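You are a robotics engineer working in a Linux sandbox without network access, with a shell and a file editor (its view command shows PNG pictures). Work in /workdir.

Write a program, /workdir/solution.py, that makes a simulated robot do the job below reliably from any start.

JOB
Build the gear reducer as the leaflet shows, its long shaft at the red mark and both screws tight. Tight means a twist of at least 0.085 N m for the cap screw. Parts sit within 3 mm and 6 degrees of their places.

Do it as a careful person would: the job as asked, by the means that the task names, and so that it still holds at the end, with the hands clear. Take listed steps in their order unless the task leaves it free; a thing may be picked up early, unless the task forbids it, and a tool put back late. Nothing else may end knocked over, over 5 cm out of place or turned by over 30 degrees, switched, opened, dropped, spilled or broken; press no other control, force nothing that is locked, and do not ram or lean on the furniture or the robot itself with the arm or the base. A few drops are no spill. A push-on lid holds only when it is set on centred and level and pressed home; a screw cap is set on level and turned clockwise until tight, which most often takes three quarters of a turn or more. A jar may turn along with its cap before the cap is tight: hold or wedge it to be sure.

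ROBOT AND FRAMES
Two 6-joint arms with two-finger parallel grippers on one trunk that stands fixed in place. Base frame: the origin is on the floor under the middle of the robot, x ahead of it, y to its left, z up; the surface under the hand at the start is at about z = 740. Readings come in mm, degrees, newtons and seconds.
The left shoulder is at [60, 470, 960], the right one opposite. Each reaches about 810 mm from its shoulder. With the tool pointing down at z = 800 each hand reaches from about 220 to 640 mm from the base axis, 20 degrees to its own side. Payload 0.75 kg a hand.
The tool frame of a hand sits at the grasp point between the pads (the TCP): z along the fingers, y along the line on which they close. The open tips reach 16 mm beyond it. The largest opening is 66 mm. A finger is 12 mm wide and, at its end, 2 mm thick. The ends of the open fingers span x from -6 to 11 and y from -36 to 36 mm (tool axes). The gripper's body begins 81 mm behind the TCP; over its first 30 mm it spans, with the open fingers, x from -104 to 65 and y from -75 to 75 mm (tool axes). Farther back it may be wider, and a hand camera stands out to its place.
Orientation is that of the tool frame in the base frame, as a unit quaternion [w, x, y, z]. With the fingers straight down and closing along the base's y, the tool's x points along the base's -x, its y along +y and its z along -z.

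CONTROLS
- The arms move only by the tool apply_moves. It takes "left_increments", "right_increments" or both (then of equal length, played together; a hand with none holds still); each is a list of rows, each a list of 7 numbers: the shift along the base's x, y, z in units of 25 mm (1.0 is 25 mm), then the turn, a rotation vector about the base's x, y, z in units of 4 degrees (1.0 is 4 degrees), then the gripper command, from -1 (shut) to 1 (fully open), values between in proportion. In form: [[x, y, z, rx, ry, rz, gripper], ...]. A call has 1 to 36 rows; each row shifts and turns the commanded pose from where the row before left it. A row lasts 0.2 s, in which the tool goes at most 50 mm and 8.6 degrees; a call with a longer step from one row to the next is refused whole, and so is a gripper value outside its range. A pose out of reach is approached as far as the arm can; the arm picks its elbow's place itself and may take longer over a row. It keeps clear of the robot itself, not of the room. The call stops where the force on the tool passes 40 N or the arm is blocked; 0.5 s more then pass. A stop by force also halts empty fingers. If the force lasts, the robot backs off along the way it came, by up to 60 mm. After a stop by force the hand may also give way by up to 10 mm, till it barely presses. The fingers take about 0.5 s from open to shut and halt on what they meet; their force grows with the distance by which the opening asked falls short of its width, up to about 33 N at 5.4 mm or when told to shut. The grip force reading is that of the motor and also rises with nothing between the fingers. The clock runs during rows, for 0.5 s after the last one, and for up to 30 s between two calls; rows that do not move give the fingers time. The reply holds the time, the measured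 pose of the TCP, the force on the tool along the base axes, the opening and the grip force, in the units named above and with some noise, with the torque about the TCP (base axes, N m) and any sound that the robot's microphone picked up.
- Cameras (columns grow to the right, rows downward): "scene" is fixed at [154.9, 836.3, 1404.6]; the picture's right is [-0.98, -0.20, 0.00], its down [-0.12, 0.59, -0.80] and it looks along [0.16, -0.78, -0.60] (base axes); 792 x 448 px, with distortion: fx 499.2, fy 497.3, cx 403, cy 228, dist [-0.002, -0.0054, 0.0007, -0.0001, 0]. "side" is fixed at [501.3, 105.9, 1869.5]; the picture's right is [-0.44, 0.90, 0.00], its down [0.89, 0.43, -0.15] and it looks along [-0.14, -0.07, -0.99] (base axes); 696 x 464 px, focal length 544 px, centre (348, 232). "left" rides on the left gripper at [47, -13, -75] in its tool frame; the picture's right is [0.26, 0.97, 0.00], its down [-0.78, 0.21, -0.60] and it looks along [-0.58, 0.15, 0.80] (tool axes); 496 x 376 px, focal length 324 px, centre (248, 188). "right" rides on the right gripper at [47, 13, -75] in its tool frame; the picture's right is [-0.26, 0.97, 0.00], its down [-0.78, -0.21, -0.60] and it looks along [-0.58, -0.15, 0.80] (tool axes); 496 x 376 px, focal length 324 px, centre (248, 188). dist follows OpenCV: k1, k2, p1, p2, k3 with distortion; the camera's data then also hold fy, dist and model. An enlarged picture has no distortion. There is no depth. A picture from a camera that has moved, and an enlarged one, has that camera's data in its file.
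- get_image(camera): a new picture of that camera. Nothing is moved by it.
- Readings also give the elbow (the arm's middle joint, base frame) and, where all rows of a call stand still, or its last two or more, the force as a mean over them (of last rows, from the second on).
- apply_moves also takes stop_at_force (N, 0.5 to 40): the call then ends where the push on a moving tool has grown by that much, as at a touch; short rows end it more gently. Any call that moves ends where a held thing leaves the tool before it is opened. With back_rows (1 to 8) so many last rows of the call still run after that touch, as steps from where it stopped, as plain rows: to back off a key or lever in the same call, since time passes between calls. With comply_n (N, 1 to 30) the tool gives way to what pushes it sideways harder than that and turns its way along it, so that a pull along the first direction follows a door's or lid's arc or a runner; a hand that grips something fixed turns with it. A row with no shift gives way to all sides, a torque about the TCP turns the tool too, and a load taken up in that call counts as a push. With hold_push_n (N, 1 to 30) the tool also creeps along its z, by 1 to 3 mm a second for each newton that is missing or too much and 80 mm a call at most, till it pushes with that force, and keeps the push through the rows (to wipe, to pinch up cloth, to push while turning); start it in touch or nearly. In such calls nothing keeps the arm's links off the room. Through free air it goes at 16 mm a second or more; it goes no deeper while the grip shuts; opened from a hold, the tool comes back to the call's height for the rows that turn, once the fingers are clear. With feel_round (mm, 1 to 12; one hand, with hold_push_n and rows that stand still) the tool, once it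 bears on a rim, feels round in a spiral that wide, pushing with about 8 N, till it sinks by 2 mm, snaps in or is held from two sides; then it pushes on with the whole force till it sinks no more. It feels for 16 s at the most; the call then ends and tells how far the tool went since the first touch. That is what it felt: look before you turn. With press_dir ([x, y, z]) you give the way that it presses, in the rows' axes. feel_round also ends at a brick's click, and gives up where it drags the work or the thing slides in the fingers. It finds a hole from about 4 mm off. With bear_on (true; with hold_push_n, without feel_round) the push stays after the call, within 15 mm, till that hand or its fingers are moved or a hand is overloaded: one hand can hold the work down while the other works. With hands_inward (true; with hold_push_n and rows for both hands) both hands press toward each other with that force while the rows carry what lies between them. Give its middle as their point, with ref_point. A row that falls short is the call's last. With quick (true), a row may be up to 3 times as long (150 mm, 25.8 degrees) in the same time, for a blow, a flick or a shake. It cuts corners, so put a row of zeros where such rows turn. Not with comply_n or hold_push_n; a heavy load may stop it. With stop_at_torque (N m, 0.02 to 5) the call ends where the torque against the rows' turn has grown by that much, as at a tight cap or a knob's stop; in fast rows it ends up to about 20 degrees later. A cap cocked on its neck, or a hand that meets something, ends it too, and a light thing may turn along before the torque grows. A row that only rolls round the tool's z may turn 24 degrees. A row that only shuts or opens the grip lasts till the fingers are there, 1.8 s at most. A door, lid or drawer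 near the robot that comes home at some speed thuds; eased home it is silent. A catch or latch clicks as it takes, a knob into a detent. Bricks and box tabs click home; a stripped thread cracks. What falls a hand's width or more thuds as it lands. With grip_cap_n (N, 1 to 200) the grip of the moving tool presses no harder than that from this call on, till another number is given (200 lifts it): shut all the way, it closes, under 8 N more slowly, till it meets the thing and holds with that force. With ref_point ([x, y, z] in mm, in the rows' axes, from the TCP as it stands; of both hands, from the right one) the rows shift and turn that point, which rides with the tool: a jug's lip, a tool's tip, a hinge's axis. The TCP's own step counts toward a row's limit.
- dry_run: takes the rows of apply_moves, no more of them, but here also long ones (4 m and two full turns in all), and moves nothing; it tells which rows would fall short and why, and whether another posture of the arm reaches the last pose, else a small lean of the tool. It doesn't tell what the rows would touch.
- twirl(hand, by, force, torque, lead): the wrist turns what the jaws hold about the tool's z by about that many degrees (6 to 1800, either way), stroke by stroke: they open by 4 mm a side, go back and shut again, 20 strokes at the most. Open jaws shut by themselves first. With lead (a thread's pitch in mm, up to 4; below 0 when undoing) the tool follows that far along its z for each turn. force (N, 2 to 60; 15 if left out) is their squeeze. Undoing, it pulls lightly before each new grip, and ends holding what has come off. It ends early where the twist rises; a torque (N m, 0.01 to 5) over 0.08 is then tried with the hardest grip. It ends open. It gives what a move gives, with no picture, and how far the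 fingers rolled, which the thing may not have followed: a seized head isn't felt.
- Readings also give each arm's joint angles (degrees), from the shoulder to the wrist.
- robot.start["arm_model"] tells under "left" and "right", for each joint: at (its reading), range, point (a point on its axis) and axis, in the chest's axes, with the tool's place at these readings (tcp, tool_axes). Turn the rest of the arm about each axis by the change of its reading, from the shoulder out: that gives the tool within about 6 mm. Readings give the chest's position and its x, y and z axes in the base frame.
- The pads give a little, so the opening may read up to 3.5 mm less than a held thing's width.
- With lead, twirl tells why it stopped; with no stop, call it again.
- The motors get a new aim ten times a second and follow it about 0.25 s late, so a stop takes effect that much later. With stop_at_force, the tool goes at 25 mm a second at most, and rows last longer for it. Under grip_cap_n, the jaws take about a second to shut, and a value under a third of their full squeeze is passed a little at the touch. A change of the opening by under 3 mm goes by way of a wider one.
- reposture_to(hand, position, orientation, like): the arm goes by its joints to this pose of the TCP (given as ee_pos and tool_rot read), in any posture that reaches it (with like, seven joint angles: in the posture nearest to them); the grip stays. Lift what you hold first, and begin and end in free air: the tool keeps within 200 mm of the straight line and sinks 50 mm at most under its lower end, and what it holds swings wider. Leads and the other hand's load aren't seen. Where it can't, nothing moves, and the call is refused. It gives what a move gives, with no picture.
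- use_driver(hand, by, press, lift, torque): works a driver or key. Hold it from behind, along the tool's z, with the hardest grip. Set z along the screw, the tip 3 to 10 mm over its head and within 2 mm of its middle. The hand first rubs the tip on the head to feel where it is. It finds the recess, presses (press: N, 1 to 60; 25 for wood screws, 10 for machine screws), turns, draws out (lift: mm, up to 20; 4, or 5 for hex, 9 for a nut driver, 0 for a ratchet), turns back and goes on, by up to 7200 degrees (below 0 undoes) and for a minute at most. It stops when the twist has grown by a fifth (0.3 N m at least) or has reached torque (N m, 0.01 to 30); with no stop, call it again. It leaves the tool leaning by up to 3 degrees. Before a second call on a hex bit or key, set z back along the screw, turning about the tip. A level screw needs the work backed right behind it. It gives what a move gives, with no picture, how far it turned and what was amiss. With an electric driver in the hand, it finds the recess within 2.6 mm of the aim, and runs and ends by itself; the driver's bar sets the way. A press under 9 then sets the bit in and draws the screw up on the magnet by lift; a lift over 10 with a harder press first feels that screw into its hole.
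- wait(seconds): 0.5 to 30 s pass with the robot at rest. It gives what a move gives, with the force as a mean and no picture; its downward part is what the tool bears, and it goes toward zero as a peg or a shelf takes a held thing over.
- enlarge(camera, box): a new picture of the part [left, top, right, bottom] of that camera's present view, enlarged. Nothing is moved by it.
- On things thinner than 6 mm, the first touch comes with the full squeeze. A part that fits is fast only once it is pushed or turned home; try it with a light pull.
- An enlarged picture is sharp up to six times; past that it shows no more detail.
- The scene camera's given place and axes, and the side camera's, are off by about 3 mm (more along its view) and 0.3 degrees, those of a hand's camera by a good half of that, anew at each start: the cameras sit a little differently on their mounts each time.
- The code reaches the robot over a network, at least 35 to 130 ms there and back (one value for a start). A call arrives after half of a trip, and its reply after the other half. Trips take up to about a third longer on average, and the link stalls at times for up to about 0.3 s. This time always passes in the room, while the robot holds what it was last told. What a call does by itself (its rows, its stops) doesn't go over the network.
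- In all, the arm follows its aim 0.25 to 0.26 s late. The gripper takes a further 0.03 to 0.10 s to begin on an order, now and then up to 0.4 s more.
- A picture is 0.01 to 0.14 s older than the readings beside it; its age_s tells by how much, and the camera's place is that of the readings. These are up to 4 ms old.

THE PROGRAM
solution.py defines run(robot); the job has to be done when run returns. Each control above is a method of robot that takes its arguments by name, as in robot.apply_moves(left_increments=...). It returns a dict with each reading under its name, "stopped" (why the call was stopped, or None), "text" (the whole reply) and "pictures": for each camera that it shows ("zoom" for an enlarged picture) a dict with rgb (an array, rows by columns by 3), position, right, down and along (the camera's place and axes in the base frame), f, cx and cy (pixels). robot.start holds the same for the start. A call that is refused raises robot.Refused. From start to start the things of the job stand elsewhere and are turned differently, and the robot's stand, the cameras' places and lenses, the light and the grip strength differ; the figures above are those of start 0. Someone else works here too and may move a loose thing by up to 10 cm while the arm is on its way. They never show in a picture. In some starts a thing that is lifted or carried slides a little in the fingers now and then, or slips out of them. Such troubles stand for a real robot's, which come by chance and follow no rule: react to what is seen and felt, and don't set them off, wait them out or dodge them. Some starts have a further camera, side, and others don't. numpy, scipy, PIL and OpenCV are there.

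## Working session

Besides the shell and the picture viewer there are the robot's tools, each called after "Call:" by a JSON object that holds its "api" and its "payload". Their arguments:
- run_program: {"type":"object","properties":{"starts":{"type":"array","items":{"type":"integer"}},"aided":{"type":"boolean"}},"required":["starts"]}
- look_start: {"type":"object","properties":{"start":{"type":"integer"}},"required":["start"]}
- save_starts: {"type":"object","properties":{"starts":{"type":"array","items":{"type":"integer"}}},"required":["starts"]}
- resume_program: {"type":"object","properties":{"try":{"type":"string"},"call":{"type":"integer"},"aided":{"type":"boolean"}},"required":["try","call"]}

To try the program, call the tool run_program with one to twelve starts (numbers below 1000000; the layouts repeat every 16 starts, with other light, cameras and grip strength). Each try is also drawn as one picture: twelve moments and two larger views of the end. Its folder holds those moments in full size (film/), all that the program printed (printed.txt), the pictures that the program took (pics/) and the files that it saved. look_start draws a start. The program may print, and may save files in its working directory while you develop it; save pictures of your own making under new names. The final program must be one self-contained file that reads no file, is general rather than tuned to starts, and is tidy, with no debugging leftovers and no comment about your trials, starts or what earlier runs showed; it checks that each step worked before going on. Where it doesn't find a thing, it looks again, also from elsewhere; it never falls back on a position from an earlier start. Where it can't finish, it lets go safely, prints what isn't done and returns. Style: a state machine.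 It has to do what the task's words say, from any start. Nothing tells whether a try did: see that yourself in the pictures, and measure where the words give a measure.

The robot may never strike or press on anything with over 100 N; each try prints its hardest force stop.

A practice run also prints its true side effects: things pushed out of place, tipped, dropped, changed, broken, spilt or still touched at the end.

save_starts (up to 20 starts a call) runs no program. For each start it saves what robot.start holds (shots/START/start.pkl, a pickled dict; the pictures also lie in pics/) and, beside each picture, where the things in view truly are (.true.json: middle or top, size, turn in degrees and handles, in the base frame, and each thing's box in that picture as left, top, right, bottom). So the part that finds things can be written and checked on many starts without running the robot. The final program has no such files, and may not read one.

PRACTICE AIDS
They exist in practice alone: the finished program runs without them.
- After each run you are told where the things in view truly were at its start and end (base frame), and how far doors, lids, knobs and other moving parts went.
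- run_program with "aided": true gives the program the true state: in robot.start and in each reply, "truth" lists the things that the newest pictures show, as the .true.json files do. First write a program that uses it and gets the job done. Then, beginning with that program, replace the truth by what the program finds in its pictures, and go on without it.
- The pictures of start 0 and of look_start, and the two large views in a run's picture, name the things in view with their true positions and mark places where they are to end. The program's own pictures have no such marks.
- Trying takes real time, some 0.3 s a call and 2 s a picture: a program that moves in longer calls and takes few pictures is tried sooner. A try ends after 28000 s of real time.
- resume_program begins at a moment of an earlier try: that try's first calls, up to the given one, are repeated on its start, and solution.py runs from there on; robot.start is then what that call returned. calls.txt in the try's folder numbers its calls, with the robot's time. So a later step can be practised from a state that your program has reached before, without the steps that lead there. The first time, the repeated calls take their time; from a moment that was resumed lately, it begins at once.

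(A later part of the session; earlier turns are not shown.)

```bash
cd /workdir; cat runs/013_start0/printed.txt | cut -c1-420
```

```text
calibrated 12 [-1.36 -0.19 -0.19  1.88 -2.98  2.73 -0.07  0.14  0.14 -1.06  0.05  0.79  0.03  0.14 -0.01 -1.21 -1.13  0.52] [-0.54  0.35 -0.78 -0.55  1.9  -0.02  0.02  0.04  0.02  0.48 -0.01 -0.34 -0.18 -0.04 -0.    1.21  1.13 -0.45] [401.35  43.92 739.93 -93.16] 0.3
===== blue housing left 0.35 0.0 280.0 280.0 56.6
inspect blue housing 0.8 94 [-0.18 -0.03 -0.02  0.5   1.46  0.51] [o1]
grasp [ 0.8  -0.66  0.39] [-0.09  0.05 -0.    0.8  -0.66  0.39] open 35.5 [ 0.11 -0.23  0.12  0.24  0.13  0.75]
lifted 35.5 [-0.7  0.9 -3.5] None
sight held 0.74 73 [-1.05  0.27  0.64  0.98 -0.7   0.38] base 1.0 56 [ 0.    0.11  0.05 -0.17  0.06  0.31] [o2]
above [-0.48 -0.12 12.62] [ 0.53 -0.81  6.83] [-0.16 -0.02  0.12 -0.05 -0.21  6.2 ] entry 3.0
  down to -3 [-0.43 -0.69  0.34  2.31 -1.36  2.55] [-3.3  2.8  8.5] 
felt [-0.96 -0.98 -0.2   0.68 -0.84 -1.27] t: 100.4
left_ee_pos: [401.8, 116.1, 777.1]
left_tool_rot: [-0.021, 0.636, 0.772, -0.003]
left_wrist_force: [-1.4, 1.8, 1.5]
left_mean force: [0.4, 0.21, 7.27]
left_moment: [-0.08, -0.03, 0.02]
left_opening: 35.5
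left_gripper_force: 32.6
left_joint angles: [45.7, 43.0, 0.0, 79.8, 0.7, 59.7, -33.7]
left_elbow: [233.0, 293.1, 1137.0]
right_ee_pos: [367.4, -515.3, 992.3]
right_tool_rot: [0.016, -0.00
check 0.86 89 [-0.11 -0.2  -0.09 -0.43  0.41 -0.38] 1.0 61 [o3]
===== green housing left 1.44 0.0 140.0 320.0 105.2
inspect green housing 0.84 103 [-0.14  0.16  0.94  1.1   0.54  0.71] [o4]
grasp [ 0.16  0.74 -0.38] [-0.2   0.23  0.03  0.16  0.74 -0.38] open 39.3 [ 0.27 -0.13 -0.01 -0.14  0.22  0.1 ]
lifted 39.3 [ 0.2  0.6 -3.6] None
sight held 0.82 82 [-0.53  0.72 -0.52 -1.33 -0.62  0.71] base 0.72 60 [-0.16 -0.01  0.04 -1.47  0.08 -0.27] [o5]
above [ 0.12 -0.04 11.1 ] [ 0.11 -0.43  5.  ] [ 0.   -0.11 -0.11  0.34  0.94  7.42] entry 3.0
  down to -3 [ 0.54  0.43 -0.25 -1.33  2.51  3.15] [-1.4  1.7 11.5] 
felt [-0.38  1.43  0.07 -0.15  0.9   1.6 ] t: 143.2
left_ee_pos: [401.6, 56.7, 780.7]
left_tool_rot: [-0.028, 0.323, 0.946, 0.003]
left_wrist_force: [-4.3, 4.0, -1.1]
left_mean force: [-0.65, 0.04, 7.36]
left_moment: [-0.1, -0.1, -0.02]
left_opening: 39.3
left_gripper_force: 32.7
left_joint angles: [49.9, 51.5, 0.0, 62.1, 1.4, 69.5, 11.6]
left_elbow: [237.6, 261.4, 1098.9]
right_ee_pos: [367.4, -515.5, 992.0]
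right_tool_rot: [0.015, -0.002
check 0.87 97 [ -0.87   0.16 179.85  -0.24  -0.47  -0.67] 0.6 62 [o6]
===== blue housing left 3.92 15.0 290.0 290.0 148.2
inspect blue housing 0.93 100 [-0.04  0.22  0.72  1.63  0.46 -0.01] [o7]
grasp [-0.78  1.87  2.07] [ 0.16  0.03 -0.2   0.48 -0.22  0.47] open 35.4 [-0.07 -0.09  0.01 -0.3   0.14  0.2 ]
lifted 35.4 [ 0.5  1.3 -3. ] None
sight held 0.84 77 [ 0.02 -0.2   0.03  0.97  0.82  0.77] base 0.83 34 [-0.4   0.08  0.72  1.04 -1.49  1.47] [o8]
above [ 1.71  0.73 12.5 ] [0.06 2.11 5.33] [ 0.07  0.19 -0.11 -0.65  0.19  6.2 ] entry 3.0
  down to -3 [-0.29 -0.52 -0.08  0.62 -0.65  2.11] [-2.5  3.9  6.2] 
felt [-2.02 -2.19  2.4   1.24 -1.41  0.46] t: 197.1
left_ee_pos: [398.7, -1.3, 777.3]
left_tool_rot: [0.094, 0.532, 0.837, -0.088]
left_wrist_force: [-3.8, 4.5, 0.7]
left_mean force: [-0.44, -1.2, 7.29]
left_moment: [-0.11, 0.0, -0.01]
left_opening: 35.5
left_gripper_force: 33.2
left_joint angles: [52.3, 49.7, 0.0, 67.8, 7.7, 49.2, -17.0]
left_elbow: [223.6, 257.3, 1111.1]
right_ee_pos: [367.4, -515.6, 991.8]
right_tool_rot: [0.015, -0.002
check 0.84 76 [ 0.2  -0.55 -0.11 -0.17 -0.44 -0.79] 0.92 49 [o9]
===== bearing left 1.04 0.0 270.0 40.0 202.1
inspect bearing 0.62 67 [-0.11 -0.05  0.    0.59  1.29  1.63] [o10]
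grasp [ 0.5  -1.17 -0.  ] [ 0.22 -0.18 -0.04 -0.6  -0.83 -0.04] open 24.2 [-0.18 -0.18  0.12 -0.89  0.46 -0.05]
lifted 24.2 [ 1.9 -1.6 -2.8] None
sight held 0.64 65 [-0.94  0.13 -0.    0.8  -0.98  1.54] base 0.64 90 [-0.12 -0.25 -0.86  0.16  1.07 -1.1 ] [o11]
above [ 0.89 -0.09 18.06] [ 0.37 -0.32 14.06] [ 0.32 -0.08  0.01  0.16  0.57 11.82] entry 8.95
  down to 1.95 [-0.71 -0.07  0.12  0.08 -1.63  8.65] [ 0.7 -0.5  9.6] 
felt [ 1.02  0.04  0.38 -0.29 -0.91  4.24] t: 239.2
left_ee_pos: [404.9, 113.3, 792.9]
left_tool_rot: [-0.049, 0.399, 0.916, 0.001]
left_wrist_force: [1.7, -1.1, 5.6]
left_mean force: [0.17, 0.47, 7.65]
left_moment: [0.14, 0.06, 0.01]
left_opening: 24.2
left_gripper_force: 32.9
left_joint angles: [45.2, 43.9, 0.0, 74.6, 2.0, 66.9, -2.9]
left_elbow: [237.7, 291.0, 1136.9]
right_ee_pos: [367.4, -515.6, 991.8]
right_tool_rot: [0.015, -0.001, 
check 0.68 73 [ -0.29  -1.14 131.22   0.04  -0.46   0.21] 0.66 125 [o12]
===== bearing left 0.59 0.0 120.0 40.0 244.3
inspect bearing 0.86 93 [ 0.07  0.05 -0.    1.34 -2.82  1.28] [o13]
grasp [ 1.07 -0.09  0.66] [-0.06 -0.32 -0.06 -0.66  0.4   0.04] open 24.6 [-0.03 -0.23  0.46 -1.41 -0.76 -0.64]
lifted 24.6 [-1.2  0.4 -2.2] None
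sight held 0.68 70 [ 0.74  0.06  0.   -1.52  1.12  1.77] base 0.53 89 [-0.    0.2  -0.06 -0.45  0.15  0.07] [o14]
above [-0.16  0.16 14.98] [ 0.07 -0.74 10.27] [-0.33 -0.15  0.47  0.37 -0.61  8.43] entry 5.85
  down to -1.15 [ 0.1   0.1   0.03 -0.6   1.07  0.31] [ 1.3 -2.2  9.8] 
  down to -3 [ 0.16  0.19  0.02 -0.73  1.12  0.33] [-0.6  0.5 12.6] 
check 0.66 71 [ -0.1   -0.32 -79.5   -0.02  -0.19   0.52] 0.62 130 [o15]
===== bearing left 2.72 10.0 100.0 40.0 278.1
inspect bearing 0.59 64 [ 0.22  0.06 -0.   -0.73 -1.08  1.61] [o16]
grasp [ 1.22 -1.35 -0.02] [-0.13 -0.14 -0.07  0.12  0.06  0.83] open 25.1 [ 0.21 -0.06 -0.03 -0.66 -0.54 -0.49]
lifted 25.1 [ 0.6  0.  -3. ] None
sight held 0.67 69 [ 0.22  0.35  0.   -0.98  0.39 -0.89] base 0.48 69 [ 0.23  0.06 -0.2   0.58  0.15 -0.35] [o17]
above [-1.55  2.42 21.84] [-0.47  0.2  13.12] [ 0.04 -0.01 -0.06 -0.18 -0.23 11.87] entry 8.95
  down to 1.95 [-0.03  0.07 -0.08 -0.37 -0.29  3.36] [-1.1  2.1  3.3] 
  down to -3 [ 0.29  0.03 -0.1  -0.52  1.04  2.92] [-3.5  5.5  8.5] 
felt [ 1.3   0.2  -0.05 -0.36 -1.18  3.38] t: 321.9
left_ee_pos: [398.8, 0.1, 791.5]
left_tool_rot: [0.049, 0.416, 0.907, -0.048]
left_wrist_force: [5.5, -5.3, 9.4]
left_mean force: [0.57, -1.22, 7.22]
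left_moment: [0.16, 0.0, 0.05]
left_opening: 24.7
left_gripper_force: 32.9
left_joint angles: [53.5, 52.0, 0.0, 59.1, 2.5, 61.4, 3.0]
left_elbow: [220.2, 250.2, 1101.2]
right_ee_pos: [367.4, -515.6, 991.8]
right_tool_rot: [0.015, -0.001, 1.0
check 0.62 67 [  0.63  -0.13 -60.82  -0.42  -0.68   0.34] 0.6 116 [o18]
===== long shaft left 0.0 0.0 80.0 50.0 327.1
inspect long shaft 0.81 60 [ 0.24  0.15  0.   -2.13 -1.08 -1.24] [o19]
grasp [ 0.78  1.08 -0.41] [ 0.12  0.09 -0.11  0.06  0.32  0.49] open 11.2 [-0.11  0.02  0.34 -0.33 -1.21  0.29]
lifted 11.2 [-0.4 -0.1 -2.9] None
sight held 0.79 48 [ 1.89  0.16 -0.   -1.26  1.59  2.4 ] base 0.73 262 [ 0.35 -0.16  0.59  0.04  0.24  0.24] [o20]
above [-1.59 -0.41 26.1 ] [-0.2  -0.18 20.22] [-0.12  0.09 -0.15  0.44 -0.76 18.23] entry 16.0
  down to 9.0 [ 0.14 -0.08  0.02 -0.92  0.57  8.75] [-1.   1.1  0.9] 
  down to 2.0 [ 0.14 -0.09  0.   -0.27  1.32  2.85] [ 1.3 -1.3  1.2] 
  down to -3 [ 0.27 -0.18 -0.01  0.07  1.5   1.06] [-1.3  1.4  8.7] 
check 0.73 54 [ -2.5    0.77 -30.79  -1.81  -3.7   -0.83] 0.52 138 [o21]
===== short shaft left 0.01 0.0 70.0 40.0 365.6
inspect short shaft 0.63 41 [-0.03  0.32  0.   -1.19 -0.4  -0.22] [o22]
grasp [ 1.31 -0.58  2.49] [-0.02 -0.05  0.26 -1.16  0.01  0.29] open 12.3 [-0.1  -0.45  0.   -1.4  -0.17 -1.2 ]
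lifted 12.3 [-0.8  0.5 -3.9] None
sight held 0.72 41 [-0.19 -0.36 -0.   -0.35  1.79  0.18] base 0.6 192 [-0.26 -0.05 -0.1  -0.17 -0.5   0.18] [o23]
above [ 0.49  0.8  26.24] [-0.14 -0.62 19.2 ] [-0.04 -0.02  0.2  -0.14 -0.62 19.2 ] entry 16.0
  down to 9.0 [ 0.07 -0.01  0.15 -0.32 -0.07  8.81] [-0.3 -0.4  0.6] 
  down to 2.0 [ 0.18 -0.02  0.23  0.44  0.65  2.43] [ 1.7 -1.4  2.1] 
  down to -3 [ 0.17  0.09  0.21  0.37  0.81 -1.76] [-0.1 -2.3  6.1] 
check 0.79 45 [  0.64  -0.48 -29.53   2.23   2.2   -4.96] 0.51 152 [o24]
===== stepped shaft left 0.43 10.0 90.0 40.0 398.2
inspect stepped shaft 0.68 49 [ 0.29 -0.01 -0.   -2.06 -1.71 -0.02] [o25]
grasp [-0.12  0.17  0.56] [-0.09 -0.05 -0.13 -0.12  0.17  0.56] open 11.0 [ 0.    0.    0.    0.13 -0.01  0.18]
lifted 11.0 [-1.1  0.2 -3.9] None
sight held 0.72 38 [ 0.17 -0.43  0.   -0.72 -0.03  0.59] base 0.65 126 [ 0.3  -0.05 -0.28 -0.53 -0.62  0.41] [o26]
above [-0.86  0.72 25.9 ] [-1.11 -0.14 19.17] [ 0.1   0.04  0.05  0.18  0.16 20.1 ] entry 16.0
  down to 9.0 [ 0.15 -0.07 -0.   -0.36  0.64  9.49] [-1.4  2.7  0.8] 
  down to 2.0 [ 0.25 -0.02 -0.03 -0.37  0.77  4.81] [ 0.7 -2.1  1.1] 
  down to -3 [ 0.3   0.12 -0.04 -0.37  0.66 -0.76] [ 0.1 -0.2  0.8] 
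check 0.47 36 [  0.9    0.2  -50.27   0.36   1.32  -0.98] 0.5 76 [o27]
```

```bash
cd /workdir; ls; ls dev src runs; wc -l src/*.py dev/*.py
```

```text
__pycache__
dev
pics
runs
shots
solution.py
src
start0
dev:
__pycache__
basefit.py
explore.py
fit.py
kin.py
lib.py
mk.sh
mont.py
ov.py
shape.py
test_calib.py
test_geom.py
test_hand.py
test_skill.py

runs:
002_start0
003_start0
004_start0
005_start0
006_start0
007_start0
008_start0
009_start0
010_start0
011_start0
011_start4
011_start9
012_start3
012_start9
013_start0

src:
10_geometry.py
15_dev.py
20_arm.py
30_edges.py
40_shapes.py
50_bench.py
60_plan.py
  130 src/10_geometry.py
   19 src/15_dev.py
  169 src/20_arm.py
  197 src/30_edges.py
  189 src/40_shapes.py
  157 src/50_bench.py
   59 src/60_plan.py
   69 dev/basefit.py
   37 dev/explore.py
   48 dev/fit.py
   17 dev/kin.py
   46 dev/lib.py
   14 dev/mont.py
    5 dev/ov.py
   59 dev/shape.py
   29 dev/test_calib.py
   59 dev/test_geom.py
   20 dev/test_hand.py
   72 dev/test_skill.py
 1395 total
```

```bash
cd /workdir; cat src/00* src/10_geometry.py src/15_dev.py src/20_arm.py
```

```text
import cv2
import numpy as np
from scipy.optimize import least_squares
from scipy.spatial import ConvexHull
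from scipy.spatial.transform import Rotation

inv = np.linalg.inv
norm = np.linalg.norm


class Setback(Exception):
    """A step did not work out; the state machine decides what to do about it."""


# ---------------------------------------------------------------- geometry (mm, degrees, 4 x 4 poses)

def pose(R=None, p=(0, 0, 0)):
    R = np.eye(3) if R is None else np.asarray(R)
    T = np.zeros(np.broadcast_shapes(R.shape[:-2], np.shape(p)[:-1]) + (4, 4))
    T[..., :3, :3], T[..., :3, 3], T[..., 3, 3] = R, p, 1
    return T


def rot(axis, degrees):
    """Rotation matrices about x (0), y (1) or z (2)."""
    a = np.radians(degrees)
    i, j = (axis + 1) % 3, (axis + 2) % 3
    R = np.zeros(np.shape(a) + (3, 3))
    R[..., axis, axis] = 1
    R[..., i, i] = R[..., j, j] = np.cos(a)
    R[..., j, i], R[..., i, j] = np.sin(a), -np.sin(a)
    return R


def shift(x=0.0, y=0.0, z=0.0):
    return pose(p=(x, y, z))


def spin(degrees):
    return pose(rot(2, degrees))


def upright(p, yaw=0.0):
    return pose(rot(2, yaw), p)


def from_twist(x):
    return pose(Rotation.from_rotvec(x[:3], degrees=True).as_matrix(), x[3:6])


def turn_of(R):
    return Rotation.from_matrix(R[..., :3, :3]).as_rotvec(degrees=True)


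def to_twist(T):
    return np.concatenate([turn_of(T), T[..., :3, 3]], -1)


def carry(T, points):
    return np.asarray(points, float) @ np.swapaxes(T[..., :3, :3], -1, -2) + T[..., None, :3, 3]


def yaw_of(T):
    return np.degrees(np.arctan2(T[..., 1, 0] - T[..., 0, 1], T[..., 0, 0] + T[..., 1, 1]))


def tilt_of(T):
    return np.degrees(np.arccos(np.clip(T[..., 2, 2], -1, 1)))


def wrap(angle, period=360.0):
    return (angle + period / 2) % period - period / 2


def unit(degrees):
    a = np.radians(degrees)
    return np.stack([np.cos(a), np.sin(a)], -1)


def between(A, B, share):
    """The pose that lies this share of the way from A to B."""
    R = Rotation.from_rotvec(turn_of(B @ inv(A)) * share, degrees=True).as_matrix()
    return pose(R @ A[:3, :3], A[:3, 3] + (B[:3, 3] - A[:3, 3]) * share)


class Solid:
    """A convex body, kept as its corners and its bounding planes."""

    def __init__(self, corners):
        self.corners = np.asarray(corners, float)
        self.planes = np.unique(ConvexHull(self.corners).equations.round(5), axis=0)

    def depth(self, points):
        """About the distance of the points from the body; negative inside."""
        return (points @ self.planes[:, :3].T + self.planes[:, 3]).max(-1)

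    def hides(self, points, eye, margin):
        """Which points the body, grown by the margin, hides from the eye."""
        start = points @ self.planes[:, :3].T + self.planes[:, 3] - margin
        slope = (eye - points) @ self.planes[:, :3].T
        slope[np.abs(slope) < 1e-9] = 1e-9
        t = -start / slope
        enter = np.where(slope < 0, t, 0).max(1)
        leave = np.where(slope > 0, t, 1).min(1)
        return enter < leave


def prism(outline, z0, z1):
    return Solid([[x, y, z] for x, y in outline for z in (z0, z1)])


def cylinder(radius, z0, z1, x=0.0, y=0.0):
    return prism(polygon(radius, 16) + [x, y], z0, z1)


def rectangle(x0, x1, y0, y1):
    return np.array([[x0, y0], [x1, y0], [x1, y1], [x0, y1]], float)


def rounded(half_x, half_y, radius):
    corners = rectangle(radius - half_x, half_x - radius, radius - half_y, half_y - radius)
    return np.vstack([corner + radius * unit(180 + 90 * k + np.linspace(0, 90, 4)) for k, corner in enumerate(corners)])


def polygon(radius, count=24):
    return radius * unit(np.arange(count) * 360 / count)


def block(x0, x1, y0, y1, z0, z1):
    return prism(rectangle(x0, x1, y0, y1), z0, z1)
#devblock
import pickle, time
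np.set_printoptions(suppress=True, precision=2, linewidth=190)
SHOTS = [0]; MOVES = []
def say(*a):
    print(*[round(float(x), 2) if isinstance(x, (float, np.floating)) else tuple(round(float(y), 1) for y in x) if isinstance(x, tuple) else x for x in a])
def show(tag, v, *items):
    im = (255 * (v.rgb / 255) ** .8).astype(np.uint8).copy()
    for model, T, others in items:
        E = visible_edges(v, model, T, list(others))
        if len(E) == 0: continue
        L = inv(v.T) @ T; scale = v.focal / carry(L, E[:, :3])[:, 2].mean(); noise = np.hypot(.45, .1 * scale)
        f, n, c = v.search(L, E, max(2, .4 * model.grain * scale)); U = v.project(carry(L, E[:, :3])); good = (abs(((f - U) * n).sum(1)) < 2 * noise) & (c > 5)
        for u, g in zip(U, good): cv2.circle(im, tuple(int(k) for k in np.round(u * 8)), 8, (0, 255, 255) if g else (255, 0, 255), -1, cv2.LINE_AA, 3)
    SHOTS[0] += 1
    cv2.putText(im, "%d %s" % (SHOTS[0], tag), (4, 368), 0, .55, (255, 255, 0), 2)
    cv2.imwrite("o%03d.jpg" % SHOTS[0], im[:, :, ::-1], [1, 88])
    return "[o%d]" % SHOTS[0]
#enddev


# ---------------------------------------------------------------- the arms

MAX_OPENING = 66.0
JOINT_LEVER = np.array([9.0, 9.0, 6.0, 3.5, 3.5, 1.0])  # mm at the tool for a degree at the joint


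class Arm:
    """One arm: kinematics, calibration and motion. Poses are true poses unless they are called read."""

    def __init__(self, robot, side):
        self.robot, self.side = robot, side
        start = robot.start
        model = start["arm_model"][side]
        points = np.array(model["point"]) + start["chest position"]
        tool = pose(Rotation.from_matrix(np.transpose(model["tool_axes"])).as_matrix(),
                    np.add(model["tcp"], start["chest position"]))
        self.shoulder = points[1]
        self.upper, self.fore = norm(points[3] - points[1]), norm(points[5] - points[3])
        self.hand = norm(tool[:3, 3] - points[5])
        self.bend = np.degrees(np.arccos((points[3, 2] - points[1, 2]) / self.upper)) - model["at"][1]
        self.reply = start
        self.mount = inv(self.read()) @ camera_pose(start["pictures"][side])
        self.errors = np.zeros(18)  # of the joints' zeros, the camera's seat and the arm's own seat
        self.forget_command()
        self.grip = MAX_OPENING
        self.load, self.in_hand = None, None  # the thing that it holds, and its pose in the tool frame

    def forward(self, q):
        q = np.asarray(q, float)
        waist = rot(2, q[..., 0])
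        fore = waist @ rot(1, q[..., 1] + q[..., 2])
        R = fore @ rot(2, q[..., 3]) @ rot(1, q[..., 4]) @ rot(2, q[..., 5])
        upper = (waist @ rot(1, q[..., 1] + self.bend))[..., 2]
        return pose(R, self.shoulder + self.upper * upper + self.fore * fore[..., 2] + self.hand * R[..., 2])

    def inverse(self, T):
        """Joint angles, elbow up; a pose that is too far gives the stretched arm."""
        wrist = T[..., :3, 3] - self.hand * T[..., :3, 2] - self.shoulder
        reach = np.minimum(norm(wrist, axis=-1), self.upper + self.fore - 1e-6)
        waist = np.degrees(np.arctan2(wrist[..., 1], wrist[..., 0]))
        line = np.degrees(np.arctan2(norm(wrist[..., :2], axis=-1), wrist[..., 2]))
        rise, fall = (np.degrees(np.arccos(np.clip((a * a + reach ** 2 - b * b) / (2 * a * reach), -1, 1)))
                      for a, b in ((self.upper, self.fore), (self.fore, self.upper)))
        W = np.swapaxes(rot(2, waist) @ rot(1, line + fall), -1, -2) @ T[..., :3, :3]
        return np.stack([waist, line - rise - self.bend, rise + fall + self.bend,
                         np.degrees(np.arctan2(W[..., 1, 2], W[..., 0, 2])), tilt_of(W),
                         np.degrees(np.arctan2(W[..., 2, 1], -W[..., 2, 0]))], -1)

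    def stand(self):
        return pose(p=self.shoulder) @ from_twist(self.errors[12:]) @ pose(p=-self.shoulder)

    def at(self, q):
        """The tool's true pose at these joint readings."""
        return self.stand() @ self.forward(q + self.errors[:6])

    def joints(self, T):
        """The joint readings at which the tool truly has this pose."""
        return self.inverse(inv(self.stand()) @ T) - self.errors[:6]

    def ease(self, T):
        """Degrees to spare at the tightest joint; negative out of reach."""
        q = self.joints(T)
        low, high = [-120, -60, 22, -80, 12, -172], [120, 67, 150, 80, 123, 172]
        return np.minimum(q - low, high - q).min(-1)

    def read(self):
        w, x, y, z = self.reply[self.side + "_tool_rot"]
        return pose(Rotation.from_quat([x, y, z, w]).as_matrix(), self.reply[self.side + "_ee_pos"])

    def tool(self):
        return self.at(self.inverse(self.read()))

    def lens(self):
        """The camera's pose in the tool frame."""
        return self.mount @ from_twist(self.errors[6:12])

    def opening(self):
        return self.reply[self.side + "_opening"]

    def force(self):
        return np.array(self.reply[self.side + "_wrist_force"])

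    def slack(self, q):
        """How far each joint's command has to lead it against gravity, and how much more against friction."""
        upper, fore = (np.sin(np.radians(angle)) for angle in (q[..., 1] + self.bend, q[..., 1] + q[..., 2]))
        hand = (rot(2, -q[..., 0]) @ self.forward(q)[..., :3, :3])[..., 2]
        elbow = 0.42 * fore + 0.1 * hand[..., 0]
        shoulder = np.abs(0.66 * upper + elbow)
        none = np.zeros_like(elbow)
        return (np.stack([none, -1.35 * shoulder, -1.05 * elbow, none, none, none], -1),
                np.stack([none, 0.65 * shoulder, none, none, none, none], -1) + [0.12, 0.22, 0.38, 0.16, 0.2, 0.15])

    def forget_command(self):
        """Takes the commanded pose, which the robot doesn't tell, to be one at which the arm would hang as it does."""
        q = self.inverse(self.read())
        self.command = self.forward(q + self.slack(q)[0])

    def send(self, commands, **options):
        """Plays read poses as rows; returns why the robot stopped, or None."""
        for first in range(0, len(commands), 36):
            rows = []
            for T in commands[first:first + 36]:
                step = np.r_[(T[:3, 3] - self.command[:3, 3]) / 25, turn_of(T @ inv(self.command)) / 4]
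                rows.append(step.tolist() + [2 * self.grip / MAX_OPENING - 1])
                self.command = T
            self.reply = self.robot.apply_moves(**{self.side + "_increments": rows}, **options)
            if self.reply["stopped"]:
                self.command = self.read()
                return self.reply["stopped"]
        return None

    def follow(self, path, speed=40.0, turn=7.0, free=True, **options):
        """Moves along joint readings (rows of six), starting and ending gently, and allows for sag and friction."""
        here = self.inverse(self.read())
        path = np.vstack([here, path])
        sag, friction = self.slack(path)
        aims, heading = [self.inverse(self.command)], np.zeros(6)
        for k in range(1, len(path)):
            step = path[k] - path[k - 1]
            heading = np.where(np.abs(step) * JOINT_LEVER > 0.2, np.sign(step), heading)
            aims.append(path[k] + sag[k] + friction[k] * heading)
        fine = np.vstack([np.linspace(a, b, 12, endpoint=False) for a, b in zip(aims, aims[1:])] + [aims[-1]])
        poses = self.forward(fine)
        rows = np.maximum(norm(np.diff(poses[:, :3, 3], axis=0), axis=1) / speed,
                          norm(turn_of(poses[1:] @ inv(poses[:-1])), axis=1) / turn)
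        progress = np.r_[0, np.cumsum(rows + 1e-6)]
        count = max(int(progress[-1]), 1)
        while True:
            count += 1
            pace = np.minimum(np.minimum(np.arange(1, count + 1) * 0.35, np.arange(count, 0, -1) * 0.25), 1)
            if pace.sum() >= progress[-1]:
                break
        marks = np.cumsum(pace) / pace.sum() * progress[-1]
        stopped = self.send(self.forward(np.stack([np.interp(marks, progress, column) for column in fine.T], 1)), **options)
        there = self.inverse(self.read())
        MOVES.append((self.side, here, path, aims[-1], there, speed, self.load and self.load.shape.name, self.force(), self.reply[self.side + "_moment"], free))  #dev
        if free and not stopped:
            lag = aims[-1] - there - sag[-1]
            expected = np.where((there - path[-2]) * heading > 0.05, friction[-1] * heading,
                                np.clip(lag, -friction[-1], friction[-1]))
            self.command = self.forward(aims[-1] + 0.6 * (expected - lag))
        return stopped

    def line(self, T, speed=20.0, **options):
        """Moves straight to the pose."""
        here = self.tool()
        count = 1 + int(max(norm(T[:3, 3] - here[:3, 3]) / 15, norm(turn_of(T @ inv(here))) / 10))
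        return self.follow(self.joints(np.array([between(here, T, (k + 1) / count) for k in range(count)])),
                           speed, **options)

    def settle(self, T, tolerance=1.0, tries=3):
        """Moves to the pose and makes up for what the soft joints leave over."""
        for _ in range(tries):
            miss = to_twist(inv(T) @ self.tool())
            if norm(miss[3:]) < tolerance and norm(miss[:3]) < max(tolerance, 0.8):
                return
            if self.line(T):
                raise Setback("the %s hand was stopped on its way" % self.side)

    def set_grip(self, opening, **options):
        self.grip = float(np.clip(opening, 0, MAX_OPENING))
        return self.send([self.command] * 2, **options)


def camera_pose(picture):
    axes = np.transpose([picture["right"], picture["down"], picture["along"]])
    return pose(Rotation.from_matrix(axes).as_matrix(), picture["position"])cat: 'src/00*': No such file or directory
```

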